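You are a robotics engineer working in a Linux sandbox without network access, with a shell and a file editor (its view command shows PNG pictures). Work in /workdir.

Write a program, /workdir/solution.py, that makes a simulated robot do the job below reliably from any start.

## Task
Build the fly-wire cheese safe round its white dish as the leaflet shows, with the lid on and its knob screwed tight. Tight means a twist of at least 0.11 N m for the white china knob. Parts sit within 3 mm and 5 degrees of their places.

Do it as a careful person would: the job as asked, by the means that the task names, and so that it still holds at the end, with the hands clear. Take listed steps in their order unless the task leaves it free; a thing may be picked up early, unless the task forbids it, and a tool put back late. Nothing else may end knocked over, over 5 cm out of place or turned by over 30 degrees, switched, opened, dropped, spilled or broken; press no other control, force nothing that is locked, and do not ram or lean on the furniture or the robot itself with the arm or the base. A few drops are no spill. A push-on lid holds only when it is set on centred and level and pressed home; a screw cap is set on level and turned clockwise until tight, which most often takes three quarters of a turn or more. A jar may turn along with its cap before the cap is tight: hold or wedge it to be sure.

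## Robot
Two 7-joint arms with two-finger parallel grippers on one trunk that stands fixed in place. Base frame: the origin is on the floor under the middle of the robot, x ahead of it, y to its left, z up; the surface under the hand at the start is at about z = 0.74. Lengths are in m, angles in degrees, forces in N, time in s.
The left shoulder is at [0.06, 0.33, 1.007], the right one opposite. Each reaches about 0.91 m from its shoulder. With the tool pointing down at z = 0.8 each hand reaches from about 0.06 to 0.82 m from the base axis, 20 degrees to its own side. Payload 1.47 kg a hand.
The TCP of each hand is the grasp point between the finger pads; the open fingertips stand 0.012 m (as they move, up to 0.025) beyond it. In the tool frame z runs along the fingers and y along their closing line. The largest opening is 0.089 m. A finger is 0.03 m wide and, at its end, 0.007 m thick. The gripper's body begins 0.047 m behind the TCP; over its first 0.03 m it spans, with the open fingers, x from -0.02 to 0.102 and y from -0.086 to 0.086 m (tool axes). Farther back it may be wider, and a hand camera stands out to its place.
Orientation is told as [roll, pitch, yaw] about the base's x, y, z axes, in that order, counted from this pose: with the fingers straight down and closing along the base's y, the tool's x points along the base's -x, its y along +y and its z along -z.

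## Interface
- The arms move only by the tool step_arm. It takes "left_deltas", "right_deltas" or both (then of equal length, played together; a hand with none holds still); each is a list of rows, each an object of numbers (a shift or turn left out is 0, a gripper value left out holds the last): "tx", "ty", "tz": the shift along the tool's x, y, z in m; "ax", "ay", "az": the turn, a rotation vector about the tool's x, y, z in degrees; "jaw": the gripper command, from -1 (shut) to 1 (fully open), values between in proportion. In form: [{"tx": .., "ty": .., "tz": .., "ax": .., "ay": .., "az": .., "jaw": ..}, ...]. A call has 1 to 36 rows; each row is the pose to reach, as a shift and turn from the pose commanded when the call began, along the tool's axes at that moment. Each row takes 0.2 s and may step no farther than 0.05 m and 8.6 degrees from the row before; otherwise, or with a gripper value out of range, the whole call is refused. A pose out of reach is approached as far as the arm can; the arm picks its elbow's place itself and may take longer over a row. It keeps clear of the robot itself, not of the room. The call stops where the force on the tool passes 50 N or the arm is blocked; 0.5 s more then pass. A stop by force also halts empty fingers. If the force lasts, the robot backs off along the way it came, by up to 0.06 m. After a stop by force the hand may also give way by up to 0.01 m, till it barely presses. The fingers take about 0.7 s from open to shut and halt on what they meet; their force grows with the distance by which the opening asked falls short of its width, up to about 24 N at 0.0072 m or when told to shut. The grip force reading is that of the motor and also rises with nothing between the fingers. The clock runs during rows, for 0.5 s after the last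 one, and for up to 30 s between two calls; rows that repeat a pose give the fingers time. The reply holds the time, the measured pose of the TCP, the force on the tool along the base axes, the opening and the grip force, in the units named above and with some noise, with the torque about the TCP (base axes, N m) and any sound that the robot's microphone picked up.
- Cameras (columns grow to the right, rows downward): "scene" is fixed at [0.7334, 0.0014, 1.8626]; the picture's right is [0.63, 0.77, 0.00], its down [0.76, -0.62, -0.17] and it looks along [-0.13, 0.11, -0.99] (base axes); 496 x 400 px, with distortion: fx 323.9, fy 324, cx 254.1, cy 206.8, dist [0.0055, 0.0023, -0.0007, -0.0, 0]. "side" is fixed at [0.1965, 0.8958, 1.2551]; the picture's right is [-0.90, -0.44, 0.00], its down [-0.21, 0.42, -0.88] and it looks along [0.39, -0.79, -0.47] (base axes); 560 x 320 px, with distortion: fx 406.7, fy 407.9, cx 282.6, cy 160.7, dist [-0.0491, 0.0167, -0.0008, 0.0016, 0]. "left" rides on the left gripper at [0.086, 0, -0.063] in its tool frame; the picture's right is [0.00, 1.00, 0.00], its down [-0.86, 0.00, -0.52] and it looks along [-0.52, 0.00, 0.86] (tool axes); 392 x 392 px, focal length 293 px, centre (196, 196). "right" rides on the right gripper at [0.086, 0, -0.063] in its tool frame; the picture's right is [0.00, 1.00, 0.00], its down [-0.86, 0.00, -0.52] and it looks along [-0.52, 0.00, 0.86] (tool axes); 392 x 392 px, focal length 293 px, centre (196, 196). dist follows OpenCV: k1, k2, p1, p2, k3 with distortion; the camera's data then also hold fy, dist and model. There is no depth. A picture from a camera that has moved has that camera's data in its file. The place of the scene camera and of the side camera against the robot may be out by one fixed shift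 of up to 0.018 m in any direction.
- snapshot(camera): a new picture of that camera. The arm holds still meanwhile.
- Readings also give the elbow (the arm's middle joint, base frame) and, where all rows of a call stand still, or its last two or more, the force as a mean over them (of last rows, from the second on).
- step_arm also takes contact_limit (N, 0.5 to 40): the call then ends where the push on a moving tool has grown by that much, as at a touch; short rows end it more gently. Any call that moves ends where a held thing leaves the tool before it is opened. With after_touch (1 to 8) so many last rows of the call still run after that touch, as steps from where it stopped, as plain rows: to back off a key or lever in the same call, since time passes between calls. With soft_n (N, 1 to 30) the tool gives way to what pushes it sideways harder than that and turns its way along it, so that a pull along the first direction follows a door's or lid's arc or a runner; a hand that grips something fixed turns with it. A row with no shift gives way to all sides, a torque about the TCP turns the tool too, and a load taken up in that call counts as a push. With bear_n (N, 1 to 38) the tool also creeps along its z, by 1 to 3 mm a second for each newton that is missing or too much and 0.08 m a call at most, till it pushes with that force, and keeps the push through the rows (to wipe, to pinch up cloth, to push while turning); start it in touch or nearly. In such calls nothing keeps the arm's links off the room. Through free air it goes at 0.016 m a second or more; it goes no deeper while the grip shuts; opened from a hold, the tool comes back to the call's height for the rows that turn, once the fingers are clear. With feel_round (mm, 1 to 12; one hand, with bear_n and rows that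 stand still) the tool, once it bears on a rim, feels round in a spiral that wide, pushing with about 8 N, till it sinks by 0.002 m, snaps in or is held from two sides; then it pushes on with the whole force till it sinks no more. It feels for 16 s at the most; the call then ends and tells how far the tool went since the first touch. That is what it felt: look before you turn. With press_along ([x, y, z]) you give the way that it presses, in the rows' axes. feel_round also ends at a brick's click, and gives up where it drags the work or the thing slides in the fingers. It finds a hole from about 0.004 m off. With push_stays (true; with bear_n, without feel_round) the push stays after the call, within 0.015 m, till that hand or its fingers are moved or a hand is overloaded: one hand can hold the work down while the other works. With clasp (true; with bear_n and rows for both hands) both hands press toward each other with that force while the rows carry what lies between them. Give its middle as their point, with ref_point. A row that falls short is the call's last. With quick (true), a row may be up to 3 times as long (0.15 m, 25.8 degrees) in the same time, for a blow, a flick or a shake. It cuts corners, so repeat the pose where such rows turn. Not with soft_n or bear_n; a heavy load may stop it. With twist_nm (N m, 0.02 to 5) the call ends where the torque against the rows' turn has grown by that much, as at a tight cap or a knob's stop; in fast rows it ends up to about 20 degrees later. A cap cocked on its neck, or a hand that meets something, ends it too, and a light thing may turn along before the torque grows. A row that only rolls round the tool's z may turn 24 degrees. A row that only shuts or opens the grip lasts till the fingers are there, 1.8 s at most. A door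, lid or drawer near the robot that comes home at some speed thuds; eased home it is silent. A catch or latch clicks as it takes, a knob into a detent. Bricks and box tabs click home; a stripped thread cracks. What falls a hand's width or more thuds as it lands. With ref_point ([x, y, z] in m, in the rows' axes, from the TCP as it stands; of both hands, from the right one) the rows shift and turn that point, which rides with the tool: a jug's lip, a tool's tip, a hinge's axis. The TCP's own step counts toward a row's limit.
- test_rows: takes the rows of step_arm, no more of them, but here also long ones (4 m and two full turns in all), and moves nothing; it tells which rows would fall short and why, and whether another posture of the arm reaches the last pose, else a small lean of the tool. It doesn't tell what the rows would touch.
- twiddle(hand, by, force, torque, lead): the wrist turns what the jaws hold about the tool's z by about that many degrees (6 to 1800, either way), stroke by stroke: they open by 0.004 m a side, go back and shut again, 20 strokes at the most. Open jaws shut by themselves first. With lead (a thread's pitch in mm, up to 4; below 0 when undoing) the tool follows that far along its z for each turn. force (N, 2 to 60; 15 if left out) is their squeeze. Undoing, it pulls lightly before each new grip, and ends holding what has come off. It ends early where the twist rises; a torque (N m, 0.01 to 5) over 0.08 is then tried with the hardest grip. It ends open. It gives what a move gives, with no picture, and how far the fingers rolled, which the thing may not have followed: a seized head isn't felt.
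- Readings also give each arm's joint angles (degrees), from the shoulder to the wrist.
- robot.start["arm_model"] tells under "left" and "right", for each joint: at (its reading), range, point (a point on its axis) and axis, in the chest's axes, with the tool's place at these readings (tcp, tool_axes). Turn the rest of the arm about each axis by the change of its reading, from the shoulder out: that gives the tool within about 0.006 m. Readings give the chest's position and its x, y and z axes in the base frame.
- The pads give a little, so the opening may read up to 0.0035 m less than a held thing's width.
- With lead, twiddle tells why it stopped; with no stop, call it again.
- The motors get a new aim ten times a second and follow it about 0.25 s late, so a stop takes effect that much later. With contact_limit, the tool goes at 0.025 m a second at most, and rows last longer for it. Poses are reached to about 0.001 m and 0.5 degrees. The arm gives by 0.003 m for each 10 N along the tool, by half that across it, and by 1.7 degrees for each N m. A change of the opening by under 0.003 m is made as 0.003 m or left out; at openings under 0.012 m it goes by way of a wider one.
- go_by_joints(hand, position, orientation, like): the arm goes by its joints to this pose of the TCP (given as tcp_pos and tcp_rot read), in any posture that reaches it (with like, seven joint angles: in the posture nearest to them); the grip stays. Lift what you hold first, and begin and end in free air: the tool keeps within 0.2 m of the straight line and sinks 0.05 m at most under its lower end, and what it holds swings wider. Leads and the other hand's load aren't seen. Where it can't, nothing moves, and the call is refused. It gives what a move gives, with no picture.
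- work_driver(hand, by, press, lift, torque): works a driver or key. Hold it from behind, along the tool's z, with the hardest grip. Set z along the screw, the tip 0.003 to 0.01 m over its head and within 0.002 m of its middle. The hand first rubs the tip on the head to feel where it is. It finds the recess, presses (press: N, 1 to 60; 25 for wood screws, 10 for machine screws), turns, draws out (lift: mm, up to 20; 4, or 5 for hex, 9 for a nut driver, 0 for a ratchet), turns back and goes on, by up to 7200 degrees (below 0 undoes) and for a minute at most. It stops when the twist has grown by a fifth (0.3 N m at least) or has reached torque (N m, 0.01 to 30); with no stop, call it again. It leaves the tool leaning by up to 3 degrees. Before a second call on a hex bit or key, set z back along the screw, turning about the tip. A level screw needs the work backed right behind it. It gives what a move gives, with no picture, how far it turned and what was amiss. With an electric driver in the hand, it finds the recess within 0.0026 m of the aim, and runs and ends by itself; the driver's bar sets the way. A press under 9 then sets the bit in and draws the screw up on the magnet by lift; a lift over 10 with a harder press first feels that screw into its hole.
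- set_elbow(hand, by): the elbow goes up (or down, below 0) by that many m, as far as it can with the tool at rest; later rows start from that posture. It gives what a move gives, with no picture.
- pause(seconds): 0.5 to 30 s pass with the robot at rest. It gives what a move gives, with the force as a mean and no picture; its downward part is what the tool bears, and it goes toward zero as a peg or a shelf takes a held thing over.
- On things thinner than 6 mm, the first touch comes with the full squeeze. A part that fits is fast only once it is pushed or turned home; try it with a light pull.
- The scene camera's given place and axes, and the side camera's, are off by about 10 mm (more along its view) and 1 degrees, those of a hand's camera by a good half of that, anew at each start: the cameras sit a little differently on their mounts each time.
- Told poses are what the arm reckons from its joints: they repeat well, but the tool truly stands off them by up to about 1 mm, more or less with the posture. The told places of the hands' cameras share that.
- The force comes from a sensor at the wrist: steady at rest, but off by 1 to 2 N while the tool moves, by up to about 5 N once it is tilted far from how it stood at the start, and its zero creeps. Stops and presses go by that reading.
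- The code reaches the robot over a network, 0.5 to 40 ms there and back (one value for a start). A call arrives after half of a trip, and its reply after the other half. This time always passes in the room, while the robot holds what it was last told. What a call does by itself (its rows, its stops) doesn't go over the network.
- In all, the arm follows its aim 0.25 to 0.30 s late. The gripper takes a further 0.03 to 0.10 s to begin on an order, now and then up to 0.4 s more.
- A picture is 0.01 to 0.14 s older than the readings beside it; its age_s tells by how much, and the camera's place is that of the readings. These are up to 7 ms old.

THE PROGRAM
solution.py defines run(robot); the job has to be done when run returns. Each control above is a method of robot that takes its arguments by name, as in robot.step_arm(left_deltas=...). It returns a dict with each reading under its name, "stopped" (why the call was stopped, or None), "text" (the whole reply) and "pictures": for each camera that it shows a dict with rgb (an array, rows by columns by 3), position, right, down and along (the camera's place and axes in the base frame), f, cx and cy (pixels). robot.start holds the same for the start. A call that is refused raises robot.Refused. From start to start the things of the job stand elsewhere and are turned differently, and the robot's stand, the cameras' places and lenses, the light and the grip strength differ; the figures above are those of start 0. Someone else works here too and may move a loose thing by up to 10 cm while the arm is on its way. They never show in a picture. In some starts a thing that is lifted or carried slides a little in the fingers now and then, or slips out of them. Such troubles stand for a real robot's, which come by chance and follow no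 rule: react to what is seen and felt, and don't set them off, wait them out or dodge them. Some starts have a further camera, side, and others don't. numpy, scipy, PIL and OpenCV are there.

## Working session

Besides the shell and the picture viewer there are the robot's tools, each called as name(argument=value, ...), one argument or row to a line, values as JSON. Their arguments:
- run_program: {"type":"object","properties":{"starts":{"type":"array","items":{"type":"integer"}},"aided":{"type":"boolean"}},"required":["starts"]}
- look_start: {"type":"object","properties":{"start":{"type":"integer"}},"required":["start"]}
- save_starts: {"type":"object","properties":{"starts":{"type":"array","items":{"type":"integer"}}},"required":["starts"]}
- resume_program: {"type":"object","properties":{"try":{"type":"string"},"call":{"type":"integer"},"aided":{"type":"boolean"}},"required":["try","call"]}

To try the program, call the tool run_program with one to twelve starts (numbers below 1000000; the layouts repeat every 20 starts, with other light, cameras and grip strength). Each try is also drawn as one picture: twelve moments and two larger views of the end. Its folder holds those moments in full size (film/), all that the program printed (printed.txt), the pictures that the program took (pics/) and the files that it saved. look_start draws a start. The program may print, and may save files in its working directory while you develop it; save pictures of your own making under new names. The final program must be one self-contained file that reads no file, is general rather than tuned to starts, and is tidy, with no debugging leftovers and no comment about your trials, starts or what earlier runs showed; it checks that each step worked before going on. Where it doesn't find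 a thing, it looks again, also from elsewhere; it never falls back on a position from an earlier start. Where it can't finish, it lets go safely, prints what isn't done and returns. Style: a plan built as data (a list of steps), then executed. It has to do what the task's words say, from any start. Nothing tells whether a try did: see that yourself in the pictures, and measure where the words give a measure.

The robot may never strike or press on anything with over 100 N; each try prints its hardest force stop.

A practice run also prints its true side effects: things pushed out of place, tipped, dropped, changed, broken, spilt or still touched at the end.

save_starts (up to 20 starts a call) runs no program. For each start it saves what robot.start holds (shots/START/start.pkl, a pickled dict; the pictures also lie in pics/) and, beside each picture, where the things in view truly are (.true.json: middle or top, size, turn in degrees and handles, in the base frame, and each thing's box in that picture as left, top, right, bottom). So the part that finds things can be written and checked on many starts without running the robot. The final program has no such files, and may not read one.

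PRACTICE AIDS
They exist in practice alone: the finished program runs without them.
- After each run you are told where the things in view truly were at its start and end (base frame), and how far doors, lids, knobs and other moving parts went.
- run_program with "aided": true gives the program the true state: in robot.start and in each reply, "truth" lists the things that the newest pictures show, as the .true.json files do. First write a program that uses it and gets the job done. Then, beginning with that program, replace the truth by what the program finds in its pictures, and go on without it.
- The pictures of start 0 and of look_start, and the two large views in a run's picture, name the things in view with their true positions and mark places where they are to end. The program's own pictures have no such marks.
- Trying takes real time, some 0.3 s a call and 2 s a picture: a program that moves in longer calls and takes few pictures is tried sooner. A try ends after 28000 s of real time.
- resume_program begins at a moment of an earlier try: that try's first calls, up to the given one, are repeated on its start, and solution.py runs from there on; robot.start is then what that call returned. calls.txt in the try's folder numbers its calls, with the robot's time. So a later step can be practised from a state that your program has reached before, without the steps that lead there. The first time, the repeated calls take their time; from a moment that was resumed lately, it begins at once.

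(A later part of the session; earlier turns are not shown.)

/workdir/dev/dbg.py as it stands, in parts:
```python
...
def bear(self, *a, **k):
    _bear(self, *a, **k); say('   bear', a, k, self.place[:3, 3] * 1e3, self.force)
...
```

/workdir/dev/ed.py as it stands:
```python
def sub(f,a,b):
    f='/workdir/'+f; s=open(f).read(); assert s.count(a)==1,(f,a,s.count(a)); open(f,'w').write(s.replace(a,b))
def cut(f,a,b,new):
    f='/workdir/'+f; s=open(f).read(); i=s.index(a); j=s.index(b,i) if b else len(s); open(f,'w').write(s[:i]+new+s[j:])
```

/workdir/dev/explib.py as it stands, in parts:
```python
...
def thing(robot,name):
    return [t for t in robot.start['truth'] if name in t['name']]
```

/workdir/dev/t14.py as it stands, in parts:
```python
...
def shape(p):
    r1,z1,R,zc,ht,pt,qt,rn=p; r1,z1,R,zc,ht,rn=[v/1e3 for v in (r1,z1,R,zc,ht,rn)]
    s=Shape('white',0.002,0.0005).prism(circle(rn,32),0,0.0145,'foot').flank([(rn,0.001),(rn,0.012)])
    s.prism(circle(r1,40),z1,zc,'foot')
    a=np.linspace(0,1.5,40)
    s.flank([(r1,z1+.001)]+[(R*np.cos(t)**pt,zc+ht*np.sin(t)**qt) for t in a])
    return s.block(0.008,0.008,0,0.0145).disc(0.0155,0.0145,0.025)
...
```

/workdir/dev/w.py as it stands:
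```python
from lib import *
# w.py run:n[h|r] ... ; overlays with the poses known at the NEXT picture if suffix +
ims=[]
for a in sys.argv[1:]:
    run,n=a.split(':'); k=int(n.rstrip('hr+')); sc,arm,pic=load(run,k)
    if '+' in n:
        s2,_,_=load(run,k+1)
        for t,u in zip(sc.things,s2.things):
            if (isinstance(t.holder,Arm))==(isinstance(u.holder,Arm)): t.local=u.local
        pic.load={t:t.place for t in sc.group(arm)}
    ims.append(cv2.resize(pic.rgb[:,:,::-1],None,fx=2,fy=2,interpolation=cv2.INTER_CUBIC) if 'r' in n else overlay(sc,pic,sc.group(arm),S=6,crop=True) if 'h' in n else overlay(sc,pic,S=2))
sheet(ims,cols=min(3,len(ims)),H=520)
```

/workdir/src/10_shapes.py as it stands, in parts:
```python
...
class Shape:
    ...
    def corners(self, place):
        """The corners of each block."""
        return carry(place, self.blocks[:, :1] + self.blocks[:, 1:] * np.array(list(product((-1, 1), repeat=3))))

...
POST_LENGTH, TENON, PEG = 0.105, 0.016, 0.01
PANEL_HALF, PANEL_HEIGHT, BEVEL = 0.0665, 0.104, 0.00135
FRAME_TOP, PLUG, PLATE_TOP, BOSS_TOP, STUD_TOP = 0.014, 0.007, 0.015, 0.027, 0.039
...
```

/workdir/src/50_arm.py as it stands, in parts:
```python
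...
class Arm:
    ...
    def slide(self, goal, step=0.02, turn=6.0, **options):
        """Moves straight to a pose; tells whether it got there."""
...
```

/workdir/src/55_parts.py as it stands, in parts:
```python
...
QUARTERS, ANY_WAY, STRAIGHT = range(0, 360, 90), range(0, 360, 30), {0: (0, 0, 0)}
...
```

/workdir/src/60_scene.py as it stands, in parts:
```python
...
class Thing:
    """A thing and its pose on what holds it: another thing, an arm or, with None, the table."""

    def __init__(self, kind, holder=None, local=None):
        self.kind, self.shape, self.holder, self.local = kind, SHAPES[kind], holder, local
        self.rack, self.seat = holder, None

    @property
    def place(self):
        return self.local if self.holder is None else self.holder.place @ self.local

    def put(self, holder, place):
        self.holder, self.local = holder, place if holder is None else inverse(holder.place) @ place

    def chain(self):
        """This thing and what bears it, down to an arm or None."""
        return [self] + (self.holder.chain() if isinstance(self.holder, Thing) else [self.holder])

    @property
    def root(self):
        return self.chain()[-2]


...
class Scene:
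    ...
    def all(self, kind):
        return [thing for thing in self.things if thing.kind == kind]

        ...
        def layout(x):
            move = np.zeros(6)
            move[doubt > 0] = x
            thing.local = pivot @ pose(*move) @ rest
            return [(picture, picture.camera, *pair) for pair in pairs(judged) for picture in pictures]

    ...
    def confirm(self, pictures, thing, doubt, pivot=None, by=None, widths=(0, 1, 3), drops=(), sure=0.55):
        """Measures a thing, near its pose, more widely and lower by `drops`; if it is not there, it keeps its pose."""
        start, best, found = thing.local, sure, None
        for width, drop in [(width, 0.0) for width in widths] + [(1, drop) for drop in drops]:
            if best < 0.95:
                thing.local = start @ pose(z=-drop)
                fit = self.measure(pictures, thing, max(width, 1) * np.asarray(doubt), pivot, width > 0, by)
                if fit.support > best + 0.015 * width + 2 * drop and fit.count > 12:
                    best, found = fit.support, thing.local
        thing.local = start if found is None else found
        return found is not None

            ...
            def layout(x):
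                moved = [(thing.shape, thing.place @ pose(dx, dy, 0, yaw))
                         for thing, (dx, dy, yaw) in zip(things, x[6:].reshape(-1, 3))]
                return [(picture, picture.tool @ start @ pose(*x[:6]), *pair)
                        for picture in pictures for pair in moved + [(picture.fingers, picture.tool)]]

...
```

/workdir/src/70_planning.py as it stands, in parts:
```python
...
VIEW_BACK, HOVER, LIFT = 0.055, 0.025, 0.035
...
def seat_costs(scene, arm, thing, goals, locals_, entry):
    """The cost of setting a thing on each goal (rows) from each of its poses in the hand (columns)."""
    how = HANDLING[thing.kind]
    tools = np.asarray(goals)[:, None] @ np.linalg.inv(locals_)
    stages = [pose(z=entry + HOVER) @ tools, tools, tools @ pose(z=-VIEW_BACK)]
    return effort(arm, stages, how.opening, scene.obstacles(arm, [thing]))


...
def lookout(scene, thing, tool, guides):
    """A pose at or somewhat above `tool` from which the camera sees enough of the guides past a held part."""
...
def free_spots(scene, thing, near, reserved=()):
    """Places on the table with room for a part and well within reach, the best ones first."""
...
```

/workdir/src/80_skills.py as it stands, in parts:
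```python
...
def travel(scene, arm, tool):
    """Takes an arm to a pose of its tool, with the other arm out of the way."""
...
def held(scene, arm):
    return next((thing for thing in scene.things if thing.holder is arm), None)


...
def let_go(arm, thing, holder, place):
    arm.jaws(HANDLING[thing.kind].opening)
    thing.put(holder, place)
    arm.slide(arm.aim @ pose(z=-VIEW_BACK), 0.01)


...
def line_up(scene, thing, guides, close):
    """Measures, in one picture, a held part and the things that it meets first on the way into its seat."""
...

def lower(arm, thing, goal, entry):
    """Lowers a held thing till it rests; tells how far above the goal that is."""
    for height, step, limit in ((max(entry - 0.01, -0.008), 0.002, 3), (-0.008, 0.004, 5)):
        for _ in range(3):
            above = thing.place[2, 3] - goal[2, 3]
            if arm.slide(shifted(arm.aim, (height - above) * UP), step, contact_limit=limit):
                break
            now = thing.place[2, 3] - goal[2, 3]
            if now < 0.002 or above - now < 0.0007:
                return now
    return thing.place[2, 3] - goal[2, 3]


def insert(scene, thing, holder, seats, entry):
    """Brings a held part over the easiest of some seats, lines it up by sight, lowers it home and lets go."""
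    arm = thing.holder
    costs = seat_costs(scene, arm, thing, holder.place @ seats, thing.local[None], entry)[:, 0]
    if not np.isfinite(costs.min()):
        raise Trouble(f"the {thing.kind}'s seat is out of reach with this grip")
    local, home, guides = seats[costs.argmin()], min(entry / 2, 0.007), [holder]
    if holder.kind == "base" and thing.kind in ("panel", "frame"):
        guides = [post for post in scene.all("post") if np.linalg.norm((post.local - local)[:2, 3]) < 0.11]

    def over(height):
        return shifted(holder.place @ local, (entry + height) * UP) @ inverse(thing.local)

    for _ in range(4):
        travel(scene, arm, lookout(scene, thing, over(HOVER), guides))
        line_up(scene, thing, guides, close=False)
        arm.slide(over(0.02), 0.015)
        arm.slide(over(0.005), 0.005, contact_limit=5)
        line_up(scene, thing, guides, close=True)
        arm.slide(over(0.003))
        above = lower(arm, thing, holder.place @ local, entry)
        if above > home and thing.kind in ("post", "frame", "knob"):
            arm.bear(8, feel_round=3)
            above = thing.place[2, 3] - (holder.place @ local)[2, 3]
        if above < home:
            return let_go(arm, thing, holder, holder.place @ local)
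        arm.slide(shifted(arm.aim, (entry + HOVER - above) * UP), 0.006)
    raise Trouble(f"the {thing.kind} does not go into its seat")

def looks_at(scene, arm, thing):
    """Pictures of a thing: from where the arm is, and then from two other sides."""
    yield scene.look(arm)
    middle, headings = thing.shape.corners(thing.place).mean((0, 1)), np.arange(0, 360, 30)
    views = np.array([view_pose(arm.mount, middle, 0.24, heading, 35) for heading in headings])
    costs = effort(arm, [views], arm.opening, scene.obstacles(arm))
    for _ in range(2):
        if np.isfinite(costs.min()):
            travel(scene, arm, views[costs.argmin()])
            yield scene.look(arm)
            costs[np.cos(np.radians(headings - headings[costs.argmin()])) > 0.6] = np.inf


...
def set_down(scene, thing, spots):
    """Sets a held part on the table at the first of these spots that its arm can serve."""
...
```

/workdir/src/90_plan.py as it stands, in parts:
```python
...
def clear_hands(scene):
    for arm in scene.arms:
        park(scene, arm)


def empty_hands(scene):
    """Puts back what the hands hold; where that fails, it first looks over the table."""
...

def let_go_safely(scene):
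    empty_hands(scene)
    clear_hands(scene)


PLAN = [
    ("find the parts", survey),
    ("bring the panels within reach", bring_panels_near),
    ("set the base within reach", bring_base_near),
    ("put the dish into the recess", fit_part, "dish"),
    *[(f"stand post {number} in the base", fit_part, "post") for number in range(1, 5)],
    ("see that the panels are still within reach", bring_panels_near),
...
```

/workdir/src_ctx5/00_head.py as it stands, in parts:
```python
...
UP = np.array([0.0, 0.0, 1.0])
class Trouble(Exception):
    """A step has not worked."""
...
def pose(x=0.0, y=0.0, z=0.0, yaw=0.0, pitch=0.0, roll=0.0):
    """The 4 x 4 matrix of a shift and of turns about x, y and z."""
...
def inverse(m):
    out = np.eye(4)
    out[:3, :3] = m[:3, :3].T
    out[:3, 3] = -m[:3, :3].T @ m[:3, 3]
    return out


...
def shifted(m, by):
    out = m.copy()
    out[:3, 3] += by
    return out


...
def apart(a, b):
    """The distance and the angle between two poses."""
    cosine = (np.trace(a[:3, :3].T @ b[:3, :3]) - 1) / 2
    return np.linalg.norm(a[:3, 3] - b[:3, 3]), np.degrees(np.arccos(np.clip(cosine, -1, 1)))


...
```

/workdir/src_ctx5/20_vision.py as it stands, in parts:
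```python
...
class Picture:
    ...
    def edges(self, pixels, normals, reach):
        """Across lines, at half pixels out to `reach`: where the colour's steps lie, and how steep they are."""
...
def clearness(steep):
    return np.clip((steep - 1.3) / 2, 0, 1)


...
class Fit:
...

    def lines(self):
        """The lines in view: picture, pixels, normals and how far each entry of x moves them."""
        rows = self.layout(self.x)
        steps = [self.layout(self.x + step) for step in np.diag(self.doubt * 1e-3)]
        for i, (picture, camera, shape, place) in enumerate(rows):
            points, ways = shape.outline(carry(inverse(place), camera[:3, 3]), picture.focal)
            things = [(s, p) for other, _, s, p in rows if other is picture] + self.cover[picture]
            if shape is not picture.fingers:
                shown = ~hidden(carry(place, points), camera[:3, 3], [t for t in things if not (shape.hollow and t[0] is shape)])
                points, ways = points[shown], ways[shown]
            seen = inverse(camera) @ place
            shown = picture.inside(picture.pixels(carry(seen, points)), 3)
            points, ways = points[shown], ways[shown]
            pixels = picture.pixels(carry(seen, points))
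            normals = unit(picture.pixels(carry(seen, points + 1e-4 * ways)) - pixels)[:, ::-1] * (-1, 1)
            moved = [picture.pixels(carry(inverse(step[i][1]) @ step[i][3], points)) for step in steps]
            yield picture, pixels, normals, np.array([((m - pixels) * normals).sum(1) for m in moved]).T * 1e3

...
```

```bash
cd /workdir && python3 - <<'E'
import sys; sys.path.insert(0,'dev')
from ed import *
sub('src/10_shapes.py','0.0665, 0.104, 0.00135','0.0665, 0.1045, 0.00135')
sub('src/20_vision.py','''    def lines(self):''','''    @property
    def nearness(self):
        """The share of the lines that have an edge within about a millimetre."""
        near = []
        for (picture, pixels, normals, _), (_, camera, _, place) in zip(self.lines(), self.layout(self.x)):
            if len(pixels):
                offsets, steep = picture.edges(pixels, normals, 4)
                leeway = 0.8 + 0.001 * picture.focal / apart(camera, place)[0]
                near.extend((clearness(steep) * (np.abs(offsets) < leeway)).max(1))
        return np.mean(near)

    def lines(self):''')
sub('src/60_scene.py','start, best, found = thing.local, sure, None','start, best, found = thing.local, 0.0, None')
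sub('src/60_scene.py','''                if fit.support > best + 0.015 * width + 2 * drop and fit.count > 12:
''','''                better = fit.count > 12 and fit.support > best + 0.015 * width + 2 * drop
                if better and (fit.support > sure + 0.015 * width or (width < 2 and fit.nearness > 0.65)):
''')
cut('src/80_skills.py','def lower(','def looks_at(','''def lower(arm, thing, goal, entry):
    """Lowers a held thing till it rests or catches; tells how far above the goal that is."""
    def height():
        return thing.place[2, 3] - goal[2, 3]

    free = arm.torque
    for end, step, limit in ((max(entry - 0.01, -0.008), 0.002, 3), (-0.008, 0.004, 5)):
        for _ in range(3):
            before = height()
            arrived = arm.slide(shifted(arm.aim, (end - before) * UP), step, contact_limit=limit)
            if thing.kind == "panel" and abs((arm.torque - free) @ arm.place[:3, 1]) > 0.16:
                return height()
            if arrived:
                break
            if height() < 0.002 or before - height() < 0.0007:
                return height()
    return height()


def insert(scene, thing, holder, seats, entry):
    """Brings a held part over the easiest of some seats, lines it up by sight, lowers it home and lets go."""
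    arm = thing.holder
    costs = seat_costs(scene, arm, thing, holder.place @ seats, thing.local[None], entry)[:, 0]
    if not np.isfinite(costs.min()):
        raise Trouble(f"the {thing.kind}'s seat is out of reach with this grip")
    local, home, guides = seats[costs.argmin()], min(entry / 2, 0.007), [holder]
    if holder.kind == "base" and thing.kind in ("panel", "frame"):
        guides = [post for post in scene.all("post") if np.linalg.norm((post.local - local)[:2, 3]) < 0.11]

    def over(height):
        return shifted(holder.place @ local, (entry + height) * UP) @ inverse(thing.local)

    for _ in range(4):
        travel(scene, arm, lookout(scene, thing, over(HOVER), guides))
        line_up(scene, thing, guides, close=False)
        for _ in range(3):
            arm.slide(over(0.02), 0.015)
            arm.slide(over(0.005), 0.005, contact_limit=5)
            line_up(scene, thing, guides, close=True)
            if np.less(apart(thing.place, over(0.005) @ thing.local), (0.0025, 1.5)).all():
                break
            arm.slide(shifted(arm.aim, 0.012 * UP))
        arm.slide(over(0.003))
        above = lower(arm, thing, holder.place @ local, entry)
        if above > home and thing.kind in ("post", "frame", "knob"):
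            arm.bear(8, feel_round=3)
            above = thing.place[2, 3] - (holder.place @ local)[2, 3]
        if above < home:
            return let_go(arm, thing, holder, holder.place @ local)
        arm.slide(shifted(arm.aim, (entry + HOVER - above) * UP), 0.006)
    raise Trouble(f"the {thing.kind} does not go into its seat")


''')
E
awk '/== put the lid/{f=1} f' runs/021_start63/log.txt | grep -vE "p[0-9]+ (base|panel_rack|post_rack|knob)" | head -14 | cut -c1-140; awk '$2>=520 && $2<=545' runs/021_start63/calls.txt | tr '\n' ';'; grep -h "take \|lower" runs/021_start63/log.txt | cut -c1-60 | sed -n '15,22p'; cd dev; python3 slips.py 2>&1 | tail -12
```

```text
442 == put the lid on
449    p53 lid 0.53/151 [ 0.8 -0.6 -0.2]
449    p53 lid 0.73/150 [-1.9 -0.7 -0. ]
449    p53 lid 0.73/150 [-1.9 -0.7  0. ]
454   take lid right tilt 0 w=24.0 at [ 722.8 -241.7] q=[ 8. 52. -1. 71.  1. 57. 24.]
456    stop r stopped in row 6 (right hand): the held thing left the tool; the comma [ 722.8 -241.9  817. ] F [0.2 0.2 0.1]
488    p57 lid 0.88/421 [ 2.1  0.9 -0.2]
488    p57 lid 0.88/421 [ 2.1  0.9 -0.2]
488    p57 lid 0.87/421 [ 2.2  0.9 -0.2]
488   survey 
488 == put the lid on
497    p60 lid 0.54/151 [ 0.8 -0.7 -0.3]
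497    p60 lid 0.65/150 [-2.  -1.1 -0. ]
497    p60 lid 0.65/150 [-2. -1. -0.]
354 520.3 s pause;355 520.3 s snapshot;356 522.2 s step_arm;357 525.6 s go_by_joints;358 527.2 s go_by_joints;359 528.2 s pause;360 528.2 s snapshot;361 529.0 s step_arm;362 531.8 s step_arm;363 533.1 s step_arm;364 534.9 s step_arm;365 538.5 s go_by_joints;366 539.5 s go_by_joints;367 540.5 s pause;368 540.5 s snapshot;369 542.1 s step_arm;370 543.2 s step_arm;371 544.2 s pause;372 544.2 s snapshot;312   take panel left tilt 0 w=5.6 at [659.2 220.6] q=[  10.
332   lower above 0.8 err [ 0.2 -0.3  0.8 -0.  -0.   0.2] F 
348   take panel left tilt 0 w=5.6 at [701.  202.1] q=[  10.
368   lower above 1.8 err [ 0.  -0.4  1.8 -0.1 -0.2 -0.1] F 
386   take panel left tilt 15 w=5.6 at [743.3 183.5] q=[ 17.
405   lower above 0.6 err [ 0.2 -0.8  0.6  0.  -0.4 -0.2] F 
422   take frame right tilt 0 w=24.8 at [ 520.1 -261.7] q=[ 
439   lower above 0.4 err [ 0.1  0.4  0.4 -0.1 -0.1 -0.3] F 
Traceback (most recent call last):
  File "/workdir/dev/slips.py", line 4, in <module>
    for d in sorted(glob.glob(f'/workdir/runs/{sys.argv[1]}*')):
                                               ~~~~~~~~^^^
IndexError: list index out of range
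```

```bash
cd /workdir && grep -B2 "left the tool" runs/0{17,18,19,20,21}*/log.txt | cut -c6-150; cd dev; python3 w.py 021_start63:53+ 021_start63:53r 021_start66:72+
```

```text
019_start50/log.txt-502    p62 base 0.50/148 [0.8 0.6 0.2] 0.9 0.5 0.6 0.7 0.2
019_start50/log.txt-502   insert RAISED Trouble('the base is not where it was')
019_start50/log.txt:526    stop r stopped (right hand): the held thing left the tool; the commanded pose [ 469.4 -398.1 1211.5] F [ 2.7  4.  -2.5

021_start63/log.txt-449    p53 lid 0.73/150 [-1.9 -0.7  0. ]
021_start63/log.txt-454   take lid right tilt 0 w=24.0 at [ 722.8 -241.7] q=[ 8. 52. -1. 71.  1. 57. 24.]
021_start63/log.txt:456    stop r stopped in row 6 (right hand): the held thing left the tool; the comma [ 722.8 -241.9  817. ] F [0.2 0.2 0.1]
```

View /workdir/pics/a.png

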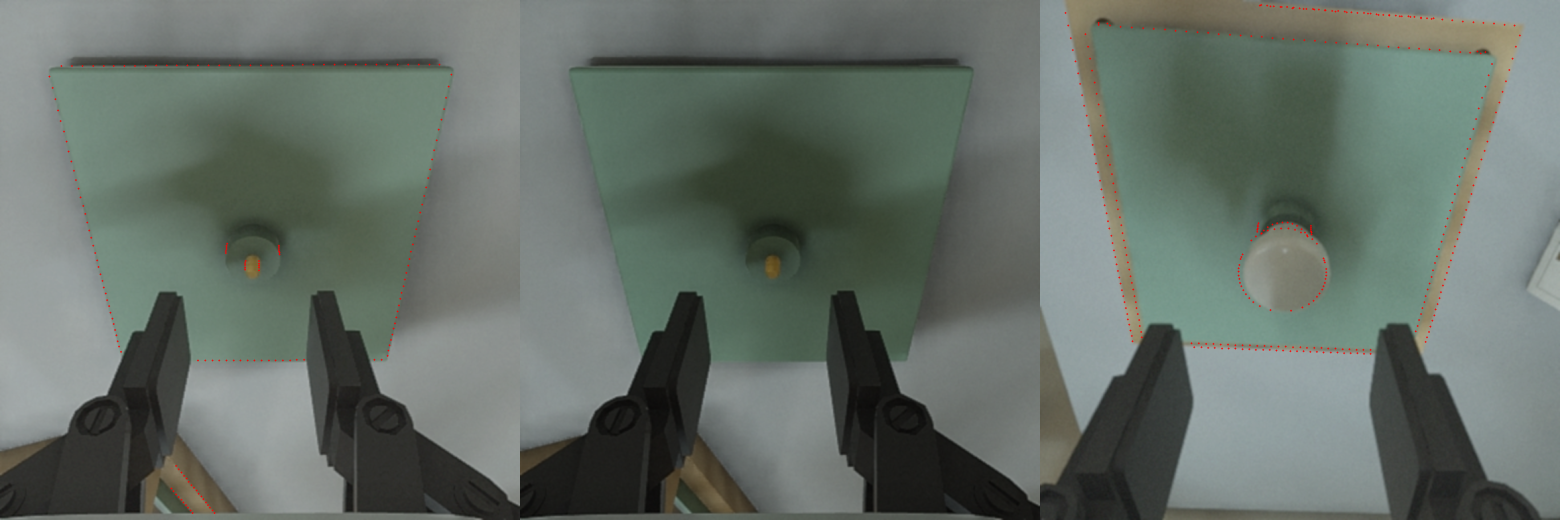

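```bash
cd /workdir && python3 - <<'E'
import sys; sys.path.insert(0,'dev')
from ed import *
sub('src/80_skills.py','''    arm = thing.holder
    for spot in spots:
        goals = np.array([spot @ pose(yaw=yaw) for yaw in QUARTERS])
''','''    arm, foot = thing.holder, thing.shape.corners(np.eye(4))[..., 2].min()
    for spot in spots:
        goals = np.array([spot @ pose(z=-foot, yaw=yaw) for yaw in QUARTERS])
''')
cut('src/90_plan.py','def let_go_safely','PLAN = [','''def let_go_safely(scene):
    """Puts back what the hands hold, or else sets it on the table, and takes them clear."""
    try:
        empty_hands(scene)
    except Trouble:
        for thing in filter(None, [held(scene, arm) for arm in scene.arms]):
            set_down(scene, thing, free_spots(scene, thing, thing.place))
    clear_hands(scene)


''')
E
cp -r src src_ctx7; dev/build.sh dev/dbg.py
```

```text
1671 solution.py
```

run_program(
  starts=[86,87,91,96,68,70,72,73,74,75],
)

```text
start 86: the program ran to its end; ended at 616 s after 393 calls; force stops 0; side effects: none; picture: runs/024_start86/film.png
truly, at the start (base frame, m): oak safe base middle [0.572, -0.038, 0.751], turned -89.0 degrees; grooved corner post middle [0.46, 0.259, 0.811], turned -90.0 degrees; fly-wire panel middle [0.592, 0.152, 0.798], turned -59.0 degrees; grooved corner post middle [0.46, 0.205, 0.811], turned 0.0 degrees; fly-wire panel middle [0.632, 0.176, 0.798], turned -59.0 degrees; grooved corner post middle [0.46, 0.151, 0.811], turned -90.0 degrees; fly-wire panel middle [0.671, 0.2, 0.798], turned -59.0 degrees; grooved corner post middle [0.46, 0.097, 0.811], turned 180.0 degrees; fly-wire panel middle [0.71, 0.225, 0.798], turned -59.0 degrees; white cheese dish middle [0.478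, 0.383, 0.754], turned -115.0 degrees; square top frame middle [0.502, -0.478, 0.747], turned -174.0 degrees; green safe lid middle [0.487, -0.268, 0.759], turned -62.0 degrees; white china knob middle [0.694, -0.434, 0.754], turned 119.0 degrees; post rack middle [0.46, 0.178, 0.751], turned -90.0 degrees; panel rack middle [0.651, 0.188, 0.75], turned -59.0 degrees
truly, at the end (base frame, m): oak safe base middle [0.572, -0.038, 0.751], turned -89.0 degrees; grooved corner post middle [0.645, -0.109, 0.811], turned 91.0 degrees; fly-wire panel middle [0.644, -0.036, 0.814], turned -90.0 degrees; grooved corner post middle [0.643, 0.035, 0.811], turned -179.0 degrees; fly-wire panel middle [0.573, -0.11, 0.814], turned -179.0 degrees; grooved corner post middle [0.501, -0.111, 0.811], turned 0.0 degrees; fly-wire panel middle [0.571, 0.035, 0.814], turned 1.0 degrees; grooved corner post middle [0.499, 0.034, 0.811], turned -89.0 degrees; fly-wire panel middle [0.5, -0.038, 0.814], turned -90.0 degrees; white cheese dish middle [0.571, -0.038, 0.77], turned 156.0 degrees; square top frame middle [0.572, -0.037, 0.874], turned -180.0 degrees; green safe lid middle [0.572, -0.037, 0.892], turned -90.0 degrees; white china knob middle [0.572, -0.037, 0.916], turned 123.0 degrees; living room light switch middle [0.5, -0.587, 1.15], slid to -0.0 (shut 0.0, open 0.003)
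truly, parts that move: living room light switch slides from 0 (shut) to 3 (open) mm: -0 at the start, -0 to -0 on the way, -0 at the end
The cheese safe is built and its knob is tight.

start 87: the program ran to its end; ended at 738 s after 466 calls; force stops 0; side effects: none; picture: runs/024_start87/film.png
truly, at the start (base frame, m): oak safe base middle [0.682, -0.052, 0.751], turned -92.0 degrees; grooved corner post middle [0.503, 0.18, 0.811], turned -96.0 degrees; fly-wire panel middle [0.583, 0.174, 0.798], turned -96.0 degrees; grooved corner post middle [0.497, 0.126, 0.811], turned -6.0 degrees; fly-wire panel middle [0.629, 0.169, 0.798], turned -96.0 degrees; grooved corner post middle [0.492, 0.072, 0.811], turned -96.0 degrees; fly-wire panel middle [0.675, 0.164, 0.798], turned -96.0 degrees; grooved corner post middle [0.486, 0.019, 0.811], turned 174.0 degrees; fly-wire panel middle [0.721, 0.159, 0.798], turned -96.0 degrees; white cheese dish middle [0.768, 0.368, 0.754], turned -4.0 degrees; square top frame middle [0.533, -0.421, 0.747], turned 72.0 degrees; green safe lid middle [0.778, -0.285, 0.759], turned -115.0 degrees; white china knob middle [0.693, -0.466, 0.754], turned -178.0 degrees; post rack middle [0.494, 0.099, 0.751], turned -96.0 degrees; panel rack middle [0.652, 0.167, 0.75], turned -96.0 degrees; living room light switch middle [0.55, -0.587, 1.15], slid to -0.0 (shut 0.0, open 0.003)
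truly, at the end (base frame, m): oak safe base middle [0.622, -0.03, 0.751], turned -92.0 degrees; grooved corner post middle [0.691, -0.105, 0.811], turned 88.0 degrees; fly-wire panel middle [0.694, -0.033, 0.814], turned -93.0 degrees; grooved corner post middle [0.697, 0.039, 0.811], turned 178.0 degrees; fly-wire panel middle [0.619, -0.102, 0.814], turned 177.0 degrees; grooved corner post middle [0.547, -0.1, 0.811], turned -2.0 degrees; fly-wire panel middle [0.625, 0.042, 0.814], turned 177.0 degrees; grooved corner post middle [0.553, 0.044, 0.811], turned -92.0 degrees; fly-wire panel middle [0.55, -0.027, 0.814], turned 87.0 degrees; white cheese dish middle [0.622, -0.031, 0.77], turned -8.0 degrees; square top frame middle [0.622, -0.03, 0.874], turned -3.0 degrees; green safe lid middle [0.622, -0.03, 0.892], turned -93.0 degrees; white china knob middle [0.622, -0.03, 0.916], turned -175.0 degrees; living room light switch middle [0.55, -0.587, 1.15], slid to -0.0 (shut 0.0, open 0.003)
truly, parts that move: living room light switch slides from 0 (shut) to 3 (open) mm: -0 at the start, -0 to -0 on the way, -0 at the end
set the top frame on the pegs: the frame has slipped out of the fingers
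set the top frame on the pegs: the frame is not where it was
The cheese safe is built and its knob is tight.

start 91: the program ran to its end; ended at 500 s after 320 calls; force stops 0; side effects: none; picture: runs/024_start91/film.png
truly, at the start (base frame, m): oak safe base middle [0.63, -0.006, 0.751], turned -90.0 degrees; grooved corner post middle [0.532, 0.346, 0.811], turned -87.0 degrees; fly-wire panel middle [0.682, 0.222, 0.798], turned -107.0 degrees; grooved corner post middle [0.535, 0.292, 0.811], turned 3.0 degrees; fly-wire panel middle [0.726, 0.209, 0.798], turned -107.0 degrees; grooved corner post middle [0.538, 0.238, 0.811], turned -87.0 degrees; fly-wire panel middle [0.77, 0.196, 0.798], turned -107.0 degrees; grooved corner post middle [0.541, 0.184, 0.811], turned -177.0 degrees; fly-wire panel middle [0.815, 0.183, 0.798], turned -107.0 degrees; white cheese dish middle [0.756, 0.438, 0.754], turned 40.0 degrees; square top frame middle [0.539, -0.223, 0.747], turned -88.0 degrees; green safe lid middle [0.772, -0.236, 0.759], turned 15.0 degrees; white china knob middle [0.5, -0.078, 0.754], turned 117.0 degrees; post rack middle [0.537, 0.265, 0.751], turned -87.0 degrees
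truly, at the end (base frame, m): oak safe base middle [0.63, -0.005, 0.751], turned -90.0 degrees; grooved corner post middle [0.703, -0.077, 0.811], turned 90.0 degrees; fly-wire panel middle [0.702, -0.005, 0.814], turned 90.0 degrees; grooved corner post middle [0.702, 0.067, 0.811], turned -180.0 degrees; fly-wire panel middle [0.631, -0.077, 0.814], turned -180.0 degrees; grooved corner post middle [0.559, -0.078, 0.811], turned 0.0 degrees; fly-wire panel middle [0.63, 0.066, 0.814], turned 0.0 degrees; grooved corner post middle [0.558, 0.066, 0.811], turned -90.0 degrees; fly-wire panel middle [0.775, 0.185, 0.798], turned -127.0 degrees; white cheese dish middle [0.631, -0.005, 0.77], turned 15.0 degrees; square top frame middle [0.539, -0.223, 0.747], turned -88.0 degrees; green safe lid middle [0.772, -0.236, 0.759], turned 15.0 degrees; white china knob middle [0.5, -0.078, 0.754], turned 117.0 degrees; living room light switch middle [0.6, -0.537, 1.15], slid to -0.0 (shut 0.0, open 0.003)
truly, parts that move: living room light switch slides from 0 (shut) to 3 (open) mm: -0 at the start, -0 to -0 on the way, -0 at the end
slide panel 4 into the grooves: no grip was found for the panel
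slide panel 4 into the grooves: no grip was found for the panel
slide panel 4 into the grooves: no grip was found for the panel
slide panel 4 into the grooves: no grip was found for the panel
Not done: slide panel 4 into the grooves; set the top frame on the pegs; put the lid on; set the knob on its stud; screw the knob tight; take the hands clear

start 96: the program ran to its end; ended at 659 s after 412 calls; force stops 0; side effects: none; picture: runs/024_start96/film.png
truly, at the start (base frame, m): oak safe base middle [0.601, -0.054, 0.751], turned 177.0 degrees; grooved corner post middle [0.535, 0.241, 0.811], turned -87.0 degrees; fly-wire panel middle [0.634, 0.147, 0.798], turned -91.0 degrees; grooved corner post middle [0.538, 0.187, 0.811], turned 3.0 degrees; fly-wire panel middle [0.68, 0.147, 0.798], turned -91.0 degrees; grooved corner post middle [0.54, 0.133, 0.811], turned -87.0 degrees; fly-wire panel middle [0.726, 0.146, 0.798], turned -91.0 degrees; grooved corner post middle [0.543, 0.079, 0.811], turned -177.0 degrees; fly-wire panel middle [0.772, 0.146, 0.798], turned -91.0 degrees; white cheese dish middle [0.633, 0.382, 0.754], turned 26.0 degrees; square top frame middle [0.558, -0.294, 0.747], turned -85.0 degrees; green safe lid middle [0.784, -0.314, 0.759], turned -165.0 degrees; white china knob middle [0.55, -0.437, 0.754], turned 159.0 degrees; post rack middle [0.539, 0.16, 0.751], turned -87.0 degrees; panel rack middle [0.703, 0.147, 0.75], turned -91.0 degrees
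truly, at the end (base frame, m): oak safe base middle [0.601, -0.054, 0.751], turned 177.0 degrees; grooved corner post middle [0.669, -0.129, 0.811], turned 87.0 degrees; fly-wire panel middle [0.673, -0.057, 0.814], turned -93.0 degrees; grooved corner post middle [0.676, 0.015, 0.811], turned 177.0 degrees; fly-wire panel middle [0.597, -0.126, 0.814], turned -3.0 degrees; grooved corner post middle [0.526, -0.122, 0.811], turned -3.0 degrees; fly-wire panel middle [0.604, 0.018, 0.814], turned 177.0 degrees; grooved corner post middle [0.532, 0.022, 0.811], turned -92.0 degrees; fly-wire panel middle [0.529, -0.05, 0.814], turned -93.0 degrees; white cheese dish middle [0.601, -0.054, 0.77], turned -37.0 degrees; square top frame middle [0.601, -0.054, 0.874], turned -3.0 degrees; green safe lid middle [0.601, -0.054, 0.892], turned -94.0 degrees; white china knob middle [0.601, -0.054, 0.916], turned -111.0 degrees
The cheese safe is built and its knob is tight.

start 68: the program ran to its end; ended at 742 s after 467 calls; force stops 0; side effects: none; picture: runs/024_start68/film.png
truly, at the start (base frame, m): oak safe base middle [0.496, -0.124, 0.751], turned 12.0 degrees; grooved corner post middle [0.517, 0.172, 0.811], turned -118.0 degrees; fly-wire panel middle [0.644, 0.097, 0.798], turned -57.0 degrees; grooved corner post middle [0.491, 0.125, 0.811], turned -28.0 degrees; fly-wire panel middle [0.683, 0.122, 0.798], turned -57.0 degrees; grooved corner post middle [0.466, 0.077, 0.811], turned -118.0 degrees; fly-wire panel middle [0.722, 0.147, 0.798], turned -57.0 degrees; grooved corner post middle [0.441, 0.029, 0.811], turned 152.0 degrees; fly-wire panel middle [0.76, 0.171, 0.798], turned -57.0 degrees; white cheese dish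 middle [0.595, 0.329, 0.754], turned 173.0 degrees; square top frame middle [0.568, -0.421, 0.747], turned -95.0 degrees; green safe lid middle [0.712, -0.222, 0.759], turned -14.0 degrees; white china knob middle [0.851, -0.31, 0.754], turned -85.0 degrees; post rack middle [0.479, 0.101, 0.751], turned -118.0 degrees; panel rack middle [0.702, 0.134, 0.75], turned -57.0 degrees
truly, at the end (base frame, m): oak safe base middle [0.518, -0.123, 0.751], turned -3.0 degrees; grooved corner post middle [0.443, -0.191, 0.811], turned -3.0 degrees; fly-wire panel middle [0.59, -0.127, 0.814], turned -93.0 degrees; grooved corner post middle [0.587, -0.198, 0.811], turned 87.0 degrees; fly-wire panel middle [0.514, -0.194, 0.814], turned -3.0 degrees; grooved corner post middle [0.594, -0.054, 0.811], turned 177.0 degrees; fly-wire panel middle [0.523, -0.051, 0.814], turned 177.0 degrees; grooved corner post middle [0.45, -0.047, 0.811], turned -93.0 degrees; fly-wire panel middle [0.447, -0.118, 0.814], turned -93.0 degrees; white cheese dish middle [0.519, -0.124, 0.77], turned 109.0 degrees; square top frame middle [0.519, -0.122, 0.874], turned -3.0 degrees; green safe lid middle [0.519, -0.122, 0.892], turned 86.0 degrees; white china knob middle [0.519, -0.122, 0.916], turned 2.0 degrees; living room light switch middle [0.55, -0.637, 1.15], slid to -0.0 (shut 0.0, open 0.003)
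truly, parts that move: living room light switch slides from 0 (shut) to 3 (open) mm: -0 at the start, -0 to -0 on the way, -0 at the end
The cheese safe is built and its knob is tight.

start 70: the program ran to its end; ended at 771 s after 473 calls; force stops 0; side effects: none; picture: runs/024_start70/film.png
truly, at the start (base frame, m): oak safe base middle [0.552, -0.063, 0.751], turned 100.0 degrees; grooved corner post middle [0.527, 0.282, 0.811], turned -89.0 degrees; fly-wire panel middle [0.63, 0.166, 0.798], turned -89.0 degrees; grooved corner post middle [0.528, 0.228, 0.811], turned 1.0 degrees; fly-wire panel middle [0.676, 0.167, 0.798], turned -89.0 degrees; grooved corner post middle [0.529, 0.174, 0.811], turned -89.0 degrees; fly-wire panel middle [0.722, 0.168, 0.798], turned -89.0 degrees; grooved corner post middle [0.53, 0.12, 0.811], turned -179.0 degrees; fly-wire panel middle [0.768, 0.169, 0.798], turned -89.0 degrees; white cheese dish middle [0.661, 0.331, 0.754], turned -28.0 degrees; square top frame middle [0.484, -0.331, 0.747], turned 94.0 degrees; green safe lid middle [0.671, -0.267, 0.759], turned -89.0 degrees; white china knob middle [0.809, -0.346, 0.754], turned -139.0 degrees; post rack middle [0.529, 0.201, 0.751], turned -89.0 degrees; panel rack middle [0.699, 0.167, 0.75], turned -89.0 degrees
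truly, at the end (base frame, m): oak safe base middle [0.552, -0.063, 0.751], turned 100.0 degrees; grooved corner post middle [0.635, -0.122, 0.811], turned 100.0 degrees; fly-wire panel middle [0.564, -0.134, 0.814], turned 10.0 degrees; grooved corner post middle [0.494, -0.147, 0.811], turned 10.0 degrees; fly-wire panel middle [0.623, -0.051, 0.814], turned -80.0 degrees; grooved corner post middle [0.61, 0.02, 0.811], turned -170.0 degrees; fly-wire panel middle [0.481, -0.075, 0.814], turned -80.0 degrees; grooved corner post middle [0.468, -0.005, 0.811], turned -80.0 degrees; fly-wire panel middle [0.54, 0.008, 0.814], turned -170.0 degrees; white cheese dish middle [0.552, -0.063, 0.77], turned -76.0 degrees; square top frame middle [0.552, -0.063, 0.874], turned -80.0 degrees; green safe lid middle [0.552, -0.063, 0.892], turned -171.0 degrees; white china knob middle [0.552, -0.063, 0.916], turned 140.0 degrees; living room light switch middle [0.55, -0.587, 1.15], slid to -0.0 (shut 0.0, open 0.003)
truly, parts that move: living room light switch slides from 0 (shut) to 3 (open) mm: -0 at the start, -0 to -0 on the way, -0 at the end
put the dish into the recess: the dish was not gripped
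The cheese safe is built and its knob is tight.

start 72: the program ran to its end; ended at 746 s after 457 calls; force stops 0; side effects: none; picture: runs/024_start72/film.png
truly, at the start (base frame, m): oak safe base middle [0.685, -0.132, 0.751], turned 85.0 degrees; grooved corner post middle [0.44, 0.211, 0.811], turned -70.0 degrees; fly-wire panel middle [0.627, 0.115, 0.798], turned -71.0 degrees; grooved corner post middle [0.458, 0.161, 0.811], turned 20.0 degrees; fly-wire panel middle [0.671, 0.129, 0.798], turned -71.0 degrees; grooved corner post middle [0.477, 0.11, 0.811], turned -70.0 degrees; fly-wire panel middle [0.714, 0.144, 0.798], turned -71.0 degrees; grooved corner post middle [0.495, 0.059, 0.811], turned -160.0 degrees; fly-wire panel middle [0.758, 0.159, 0.798], turned -71.0 degrees; white cheese dish middle [0.675, 0.324, 0.754], turned 175.0 degrees; square top frame middle [0.476, -0.182, 0.747], turned 177.0 degrees; green safe lid middle [0.743, -0.439, 0.759], turned 165.0 degrees; white china knob middle [0.608, -0.406, 0.754], turned 61.0 degrees; post rack middle [0.467, 0.135, 0.751], turned -70.0 degrees; panel rack middle [0.692, 0.137, 0.75], turned -71.0 degrees
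truly, at the end (base frame, m): oak safe base middle [0.535, -0.091, 0.751], turned 85.0 degrees; grooved corner post middle [0.601, -0.169, 0.811], turned 85.0 degrees; fly-wire panel middle [0.607, -0.098, 0.814], turned -95.0 degrees; grooved corner post middle [0.612, -0.025, 0.811], turned 175.0 degrees; fly-wire panel middle [0.529, -0.163, 0.814], turned -5.0 degrees; grooved corner post middle [0.457, -0.157, 0.811], turned -4.0 degrees; fly-wire panel middle [0.541, -0.02, 0.814], turned 175.0 degrees; grooved corner post middle [0.469, -0.014, 0.811], turned -95.0 degrees; fly-wire panel middle [0.463, -0.085, 0.814], turned -95.0 degrees; white cheese dish middle [0.536, -0.091, 0.77], turned 170.0 degrees; square top frame middle [0.535, -0.091, 0.874], turned -5.0 degrees; green safe lid middle [0.535, -0.091, 0.892], turned 84.0 degrees; white china knob middle [0.535, -0.091, 0.916], turned -34.0 degrees
set the base within reach: the base is not where it was
The cheese safe is built and its knob is tight.

start 73: the program ran to its end; ended at 685 s after 445 calls; force stops 0; side effects: none; picture: runs/024_start73/film.png
truly, at the start (base frame, m): oak safe base middle [0.686, -0.046, 0.751], turned -92.0 degrees; grooved corner post middle [0.525, 0.228, 0.811], turned -101.0 degrees; fly-wire panel middle [0.709, 0.173, 0.798], turned -70.0 degrees; grooved corner post middle [0.515, 0.175, 0.811], turned -11.0 degrees; fly-wire panel middle [0.752, 0.189, 0.798], turned -70.0 degrees; grooved corner post middle [0.504, 0.122, 0.811], turned -101.0 degrees; fly-wire panel middle [0.796, 0.205, 0.798], turned -70.0 degrees; grooved corner post middle [0.493, 0.069, 0.811], turned 169.0 degrees; fly-wire panel middle [0.839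, 0.221, 0.798], turned -70.0 degrees; white cheese dish middle [0.62, 0.388, 0.754], turned 1.0 degrees; square top frame middle [0.535, -0.315, 0.747], turned 6.0 degrees; green safe lid middle [0.748, -0.27, 0.759], turned -7.0 degrees; white china knob middle [0.74, -0.487, 0.754], turned -64.0 degrees; post rack middle [0.509, 0.148, 0.751], turned -101.0 degrees; panel rack middle [0.774, 0.197, 0.75], turned -70.0 degrees; living room light switch middle [0.6, -0.587, 1.15], slid to -0.0 (shut 0.0, open 0.003)
truly, at the end (base frame, m): oak safe base middle [0.567, -0.066, 0.751], turned -92.0 degrees; grooved corner post middle [0.637, -0.141, 0.811], turned 88.0 degrees; fly-wire panel middle [0.639, -0.069, 0.814], turned -92.0 degrees; grooved corner post middle [0.642, 0.003, 0.811], turned 178.0 degrees; fly-wire panel middle [0.565, -0.138, 0.814], turned -2.0 degrees; grooved corner post middle [0.493, -0.136, 0.811], turned -2.0 degrees; fly-wire panel middle [0.57, 0.006, 0.814], turned -2.0 degrees; grooved corner post middle [0.498, 0.008, 0.811], turned -92.0 degrees; fly-wire panel middle [0.495, -0.063, 0.814], turned -92.0 degrees; white cheese dish middle [0.567, -0.067, 0.77], turned -61.0 degrees; square top frame middle [0.567, -0.066, 0.874], turned -2.0 degrees; green safe lid middle [0.567, -0.066, 0.892], turned -3.0 degrees; white china knob middle [0.567, -0.066, 0.916], turned -62.0 degrees; living room light switch middle [0.6, -0.587, 1.15], slid to -0.0 (shut 0.0, open 0.003)
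truly, parts that move: living room light switch slides from 0 (shut) to 3 (open) mm: -0 at the start, -0 to -0 on the way, -0 at the end
The cheese safe is built and its knob is tight.

start 74: the program ran to its end; ended at 624 s after 401 calls; force stops 0; side effects: none; picture: runs/024_start74/film.png
truly, at the start (base frame, m): oak safe base middle [0.591, 0.032, 0.751], turned -92.0 degrees; grooved corner post middle [0.516, 0.348, 0.811], turned -75.0 degrees; fly-wire panel middle [0.662, 0.273, 0.798], turned -79.0 degrees; grooved corner post middle [0.53, 0.296, 0.811], turned 15.0 degrees; fly-wire panel middle [0.707, 0.281, 0.798], turned -79.0 degrees; grooved corner post middle [0.544, 0.243, 0.811], turned -75.0 degrees; fly-wire panel middle [0.752, 0.29, 0.798], turned -79.0 degrees; grooved corner post middle [0.557, 0.191, 0.811], turned -165.0 degrees; fly-wire panel middle [0.797, 0.299, 0.798], turned -79.0 degrees; white cheese dish middle [0.583, 0.485, 0.754], turned 179.0 degrees; square top frame middle [0.52, -0.162, 0.747], turned -90.0 degrees; green safe lid middle [0.57, -0.346, 0.759], turned 86.0 degrees; white china knob middle [0.648, -0.151, 0.754], turned 104.0 degrees; post rack middle [0.537, 0.269, 0.751], turned -75.0 degrees; panel rack middle [0.73, 0.286, 0.75], turned -79.0 degrees
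truly, at the end (base frame, m): oak safe base middle [0.591, 0.032, 0.751], turned -92.0 degrees; grooved corner post middle [0.661, -0.042, 0.811], turned 88.0 degrees; fly-wire panel middle [0.663, 0.029, 0.814], turned -92.0 degrees; grooved corner post middle [0.666, 0.102, 0.811], turned 179.0 degrees; fly-wire panel middle [0.589, -0.04, 0.814], turned -2.0 degrees; grooved corner post middle [0.517, -0.038, 0.811], turned -2.0 degrees; fly-wire panel middle [0.594, 0.104, 0.814], turned 178.0 degrees; grooved corner post middle [0.522, 0.106, 0.811], turned -92.0 degrees; fly-wire panel middle [0.519, 0.035, 0.814], turned -92.0 degrees; white cheese dish middle [0.591, 0.032, 0.77], turned 117.0 degrees; square top frame middle [0.591, 0.032, 0.874], turned -92.0 degrees; green safe lid middle [0.591, 0.032, 0.892], turned 87.0 degrees; white china knob middle [0.591, 0.032, 0.916], turned 100.0 degrees; living room light switch middle [0.55, -0.487, 1.15], slid to -0.0 (shut 0.0, open 0.003)
truly, parts that move: living room light switch slides from 0 (shut) to 3 (open) mm: -0 at the start, -0 to -0 on the way, -0 at the end
The cheese safe is built and its knob is tight.

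start 75: the program ran to its end; ended at 822 s after 509 calls; force stops 0; side effects: none; picture: runs/024_start75/film.png
truly, at the start (base frame, m): oak safe base middle [0.727, 0.052, 0.751], turned 104.0 degrees; grooved corner post middle [0.568, 0.338, 0.811], turned -92.0 degrees; fly-wire panel middle [0.679, 0.267, 0.798], turned -82.0 degrees; grooved corner post middle [0.566, 0.284, 0.811], turned -2.0 degrees; fly-wire panel middle [0.725, 0.273, 0.798], turned -82.0 degrees; grooved corner post middle [0.564, 0.23, 0.811], turned -92.0 degrees; fly-wire panel middle [0.77, 0.279, 0.798], turned -82.0 degrees; grooved corner post middle [0.563, 0.176, 0.811], turned 178.0 degrees; fly-wire panel middle [0.816, 0.285, 0.798], turned -82.0 degrees; white cheese dish middle [0.761, 0.461, 0.754], turned 58.0 degrees; square top frame middle [0.547, -0.204, 0.747], turned -3.0 degrees; green safe lid middle [0.738, -0.21, 0.759], turned -6.0 degrees; white china knob middle [0.603, -0.384, 0.754], turned -172.0 degrees; post rack middle [0.565, 0.257, 0.751], turned -92.0 degrees
truly, at the end (base frame, m): oak safe base middle [0.588, 0.032, 0.751], turned 104.0 degrees; grooved corner post middle [0.675, -0.021, 0.811], turned 104.0 degrees; fly-wire panel middle [0.658, 0.049, 0.814], turned -77.0 degrees; grooved corner post middle [0.641, 0.119, 0.811], turned -166.0 degrees; fly-wire panel middle [0.605, -0.038, 0.814], turned 13.0 degrees; grooved corner post middle [0.535, -0.055, 0.811], turned 14.0 degrees; fly-wire panel middle [0.571, 0.102, 0.814], turned -167.0 degrees; grooved corner post middle [0.501, 0.085, 0.811], turned -76.0 degrees; fly-wire panel middle [0.518, 0.016, 0.814], turned 103.0 degrees; white cheese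 dish middle [0.589, 0.033, 0.77], turned -20.0 degrees; square top frame middle [0.588, 0.032, 0.874], turned 103.0 degrees; green safe lid middle [0.588, 0.032, 0.892], turned 102.0 degrees; white china knob middle [0.588, 0.032, 0.916], turned -8.0 degrees; living room light switch middle [0.6, -0.487, 1.15], slid to -0.0 (shut 0.0, open 0.003)
truly, parts that move: living room light switch slides from 0 (shut) to 3 (open) mm: -0 at the start, -0 to -0 on the way, -0 at the end
put the lid on: the lid has slipped out of the fingers
set the knob on its stud: the right arm was stopped on its way
The cheese safe is built and its knob is tight.
```

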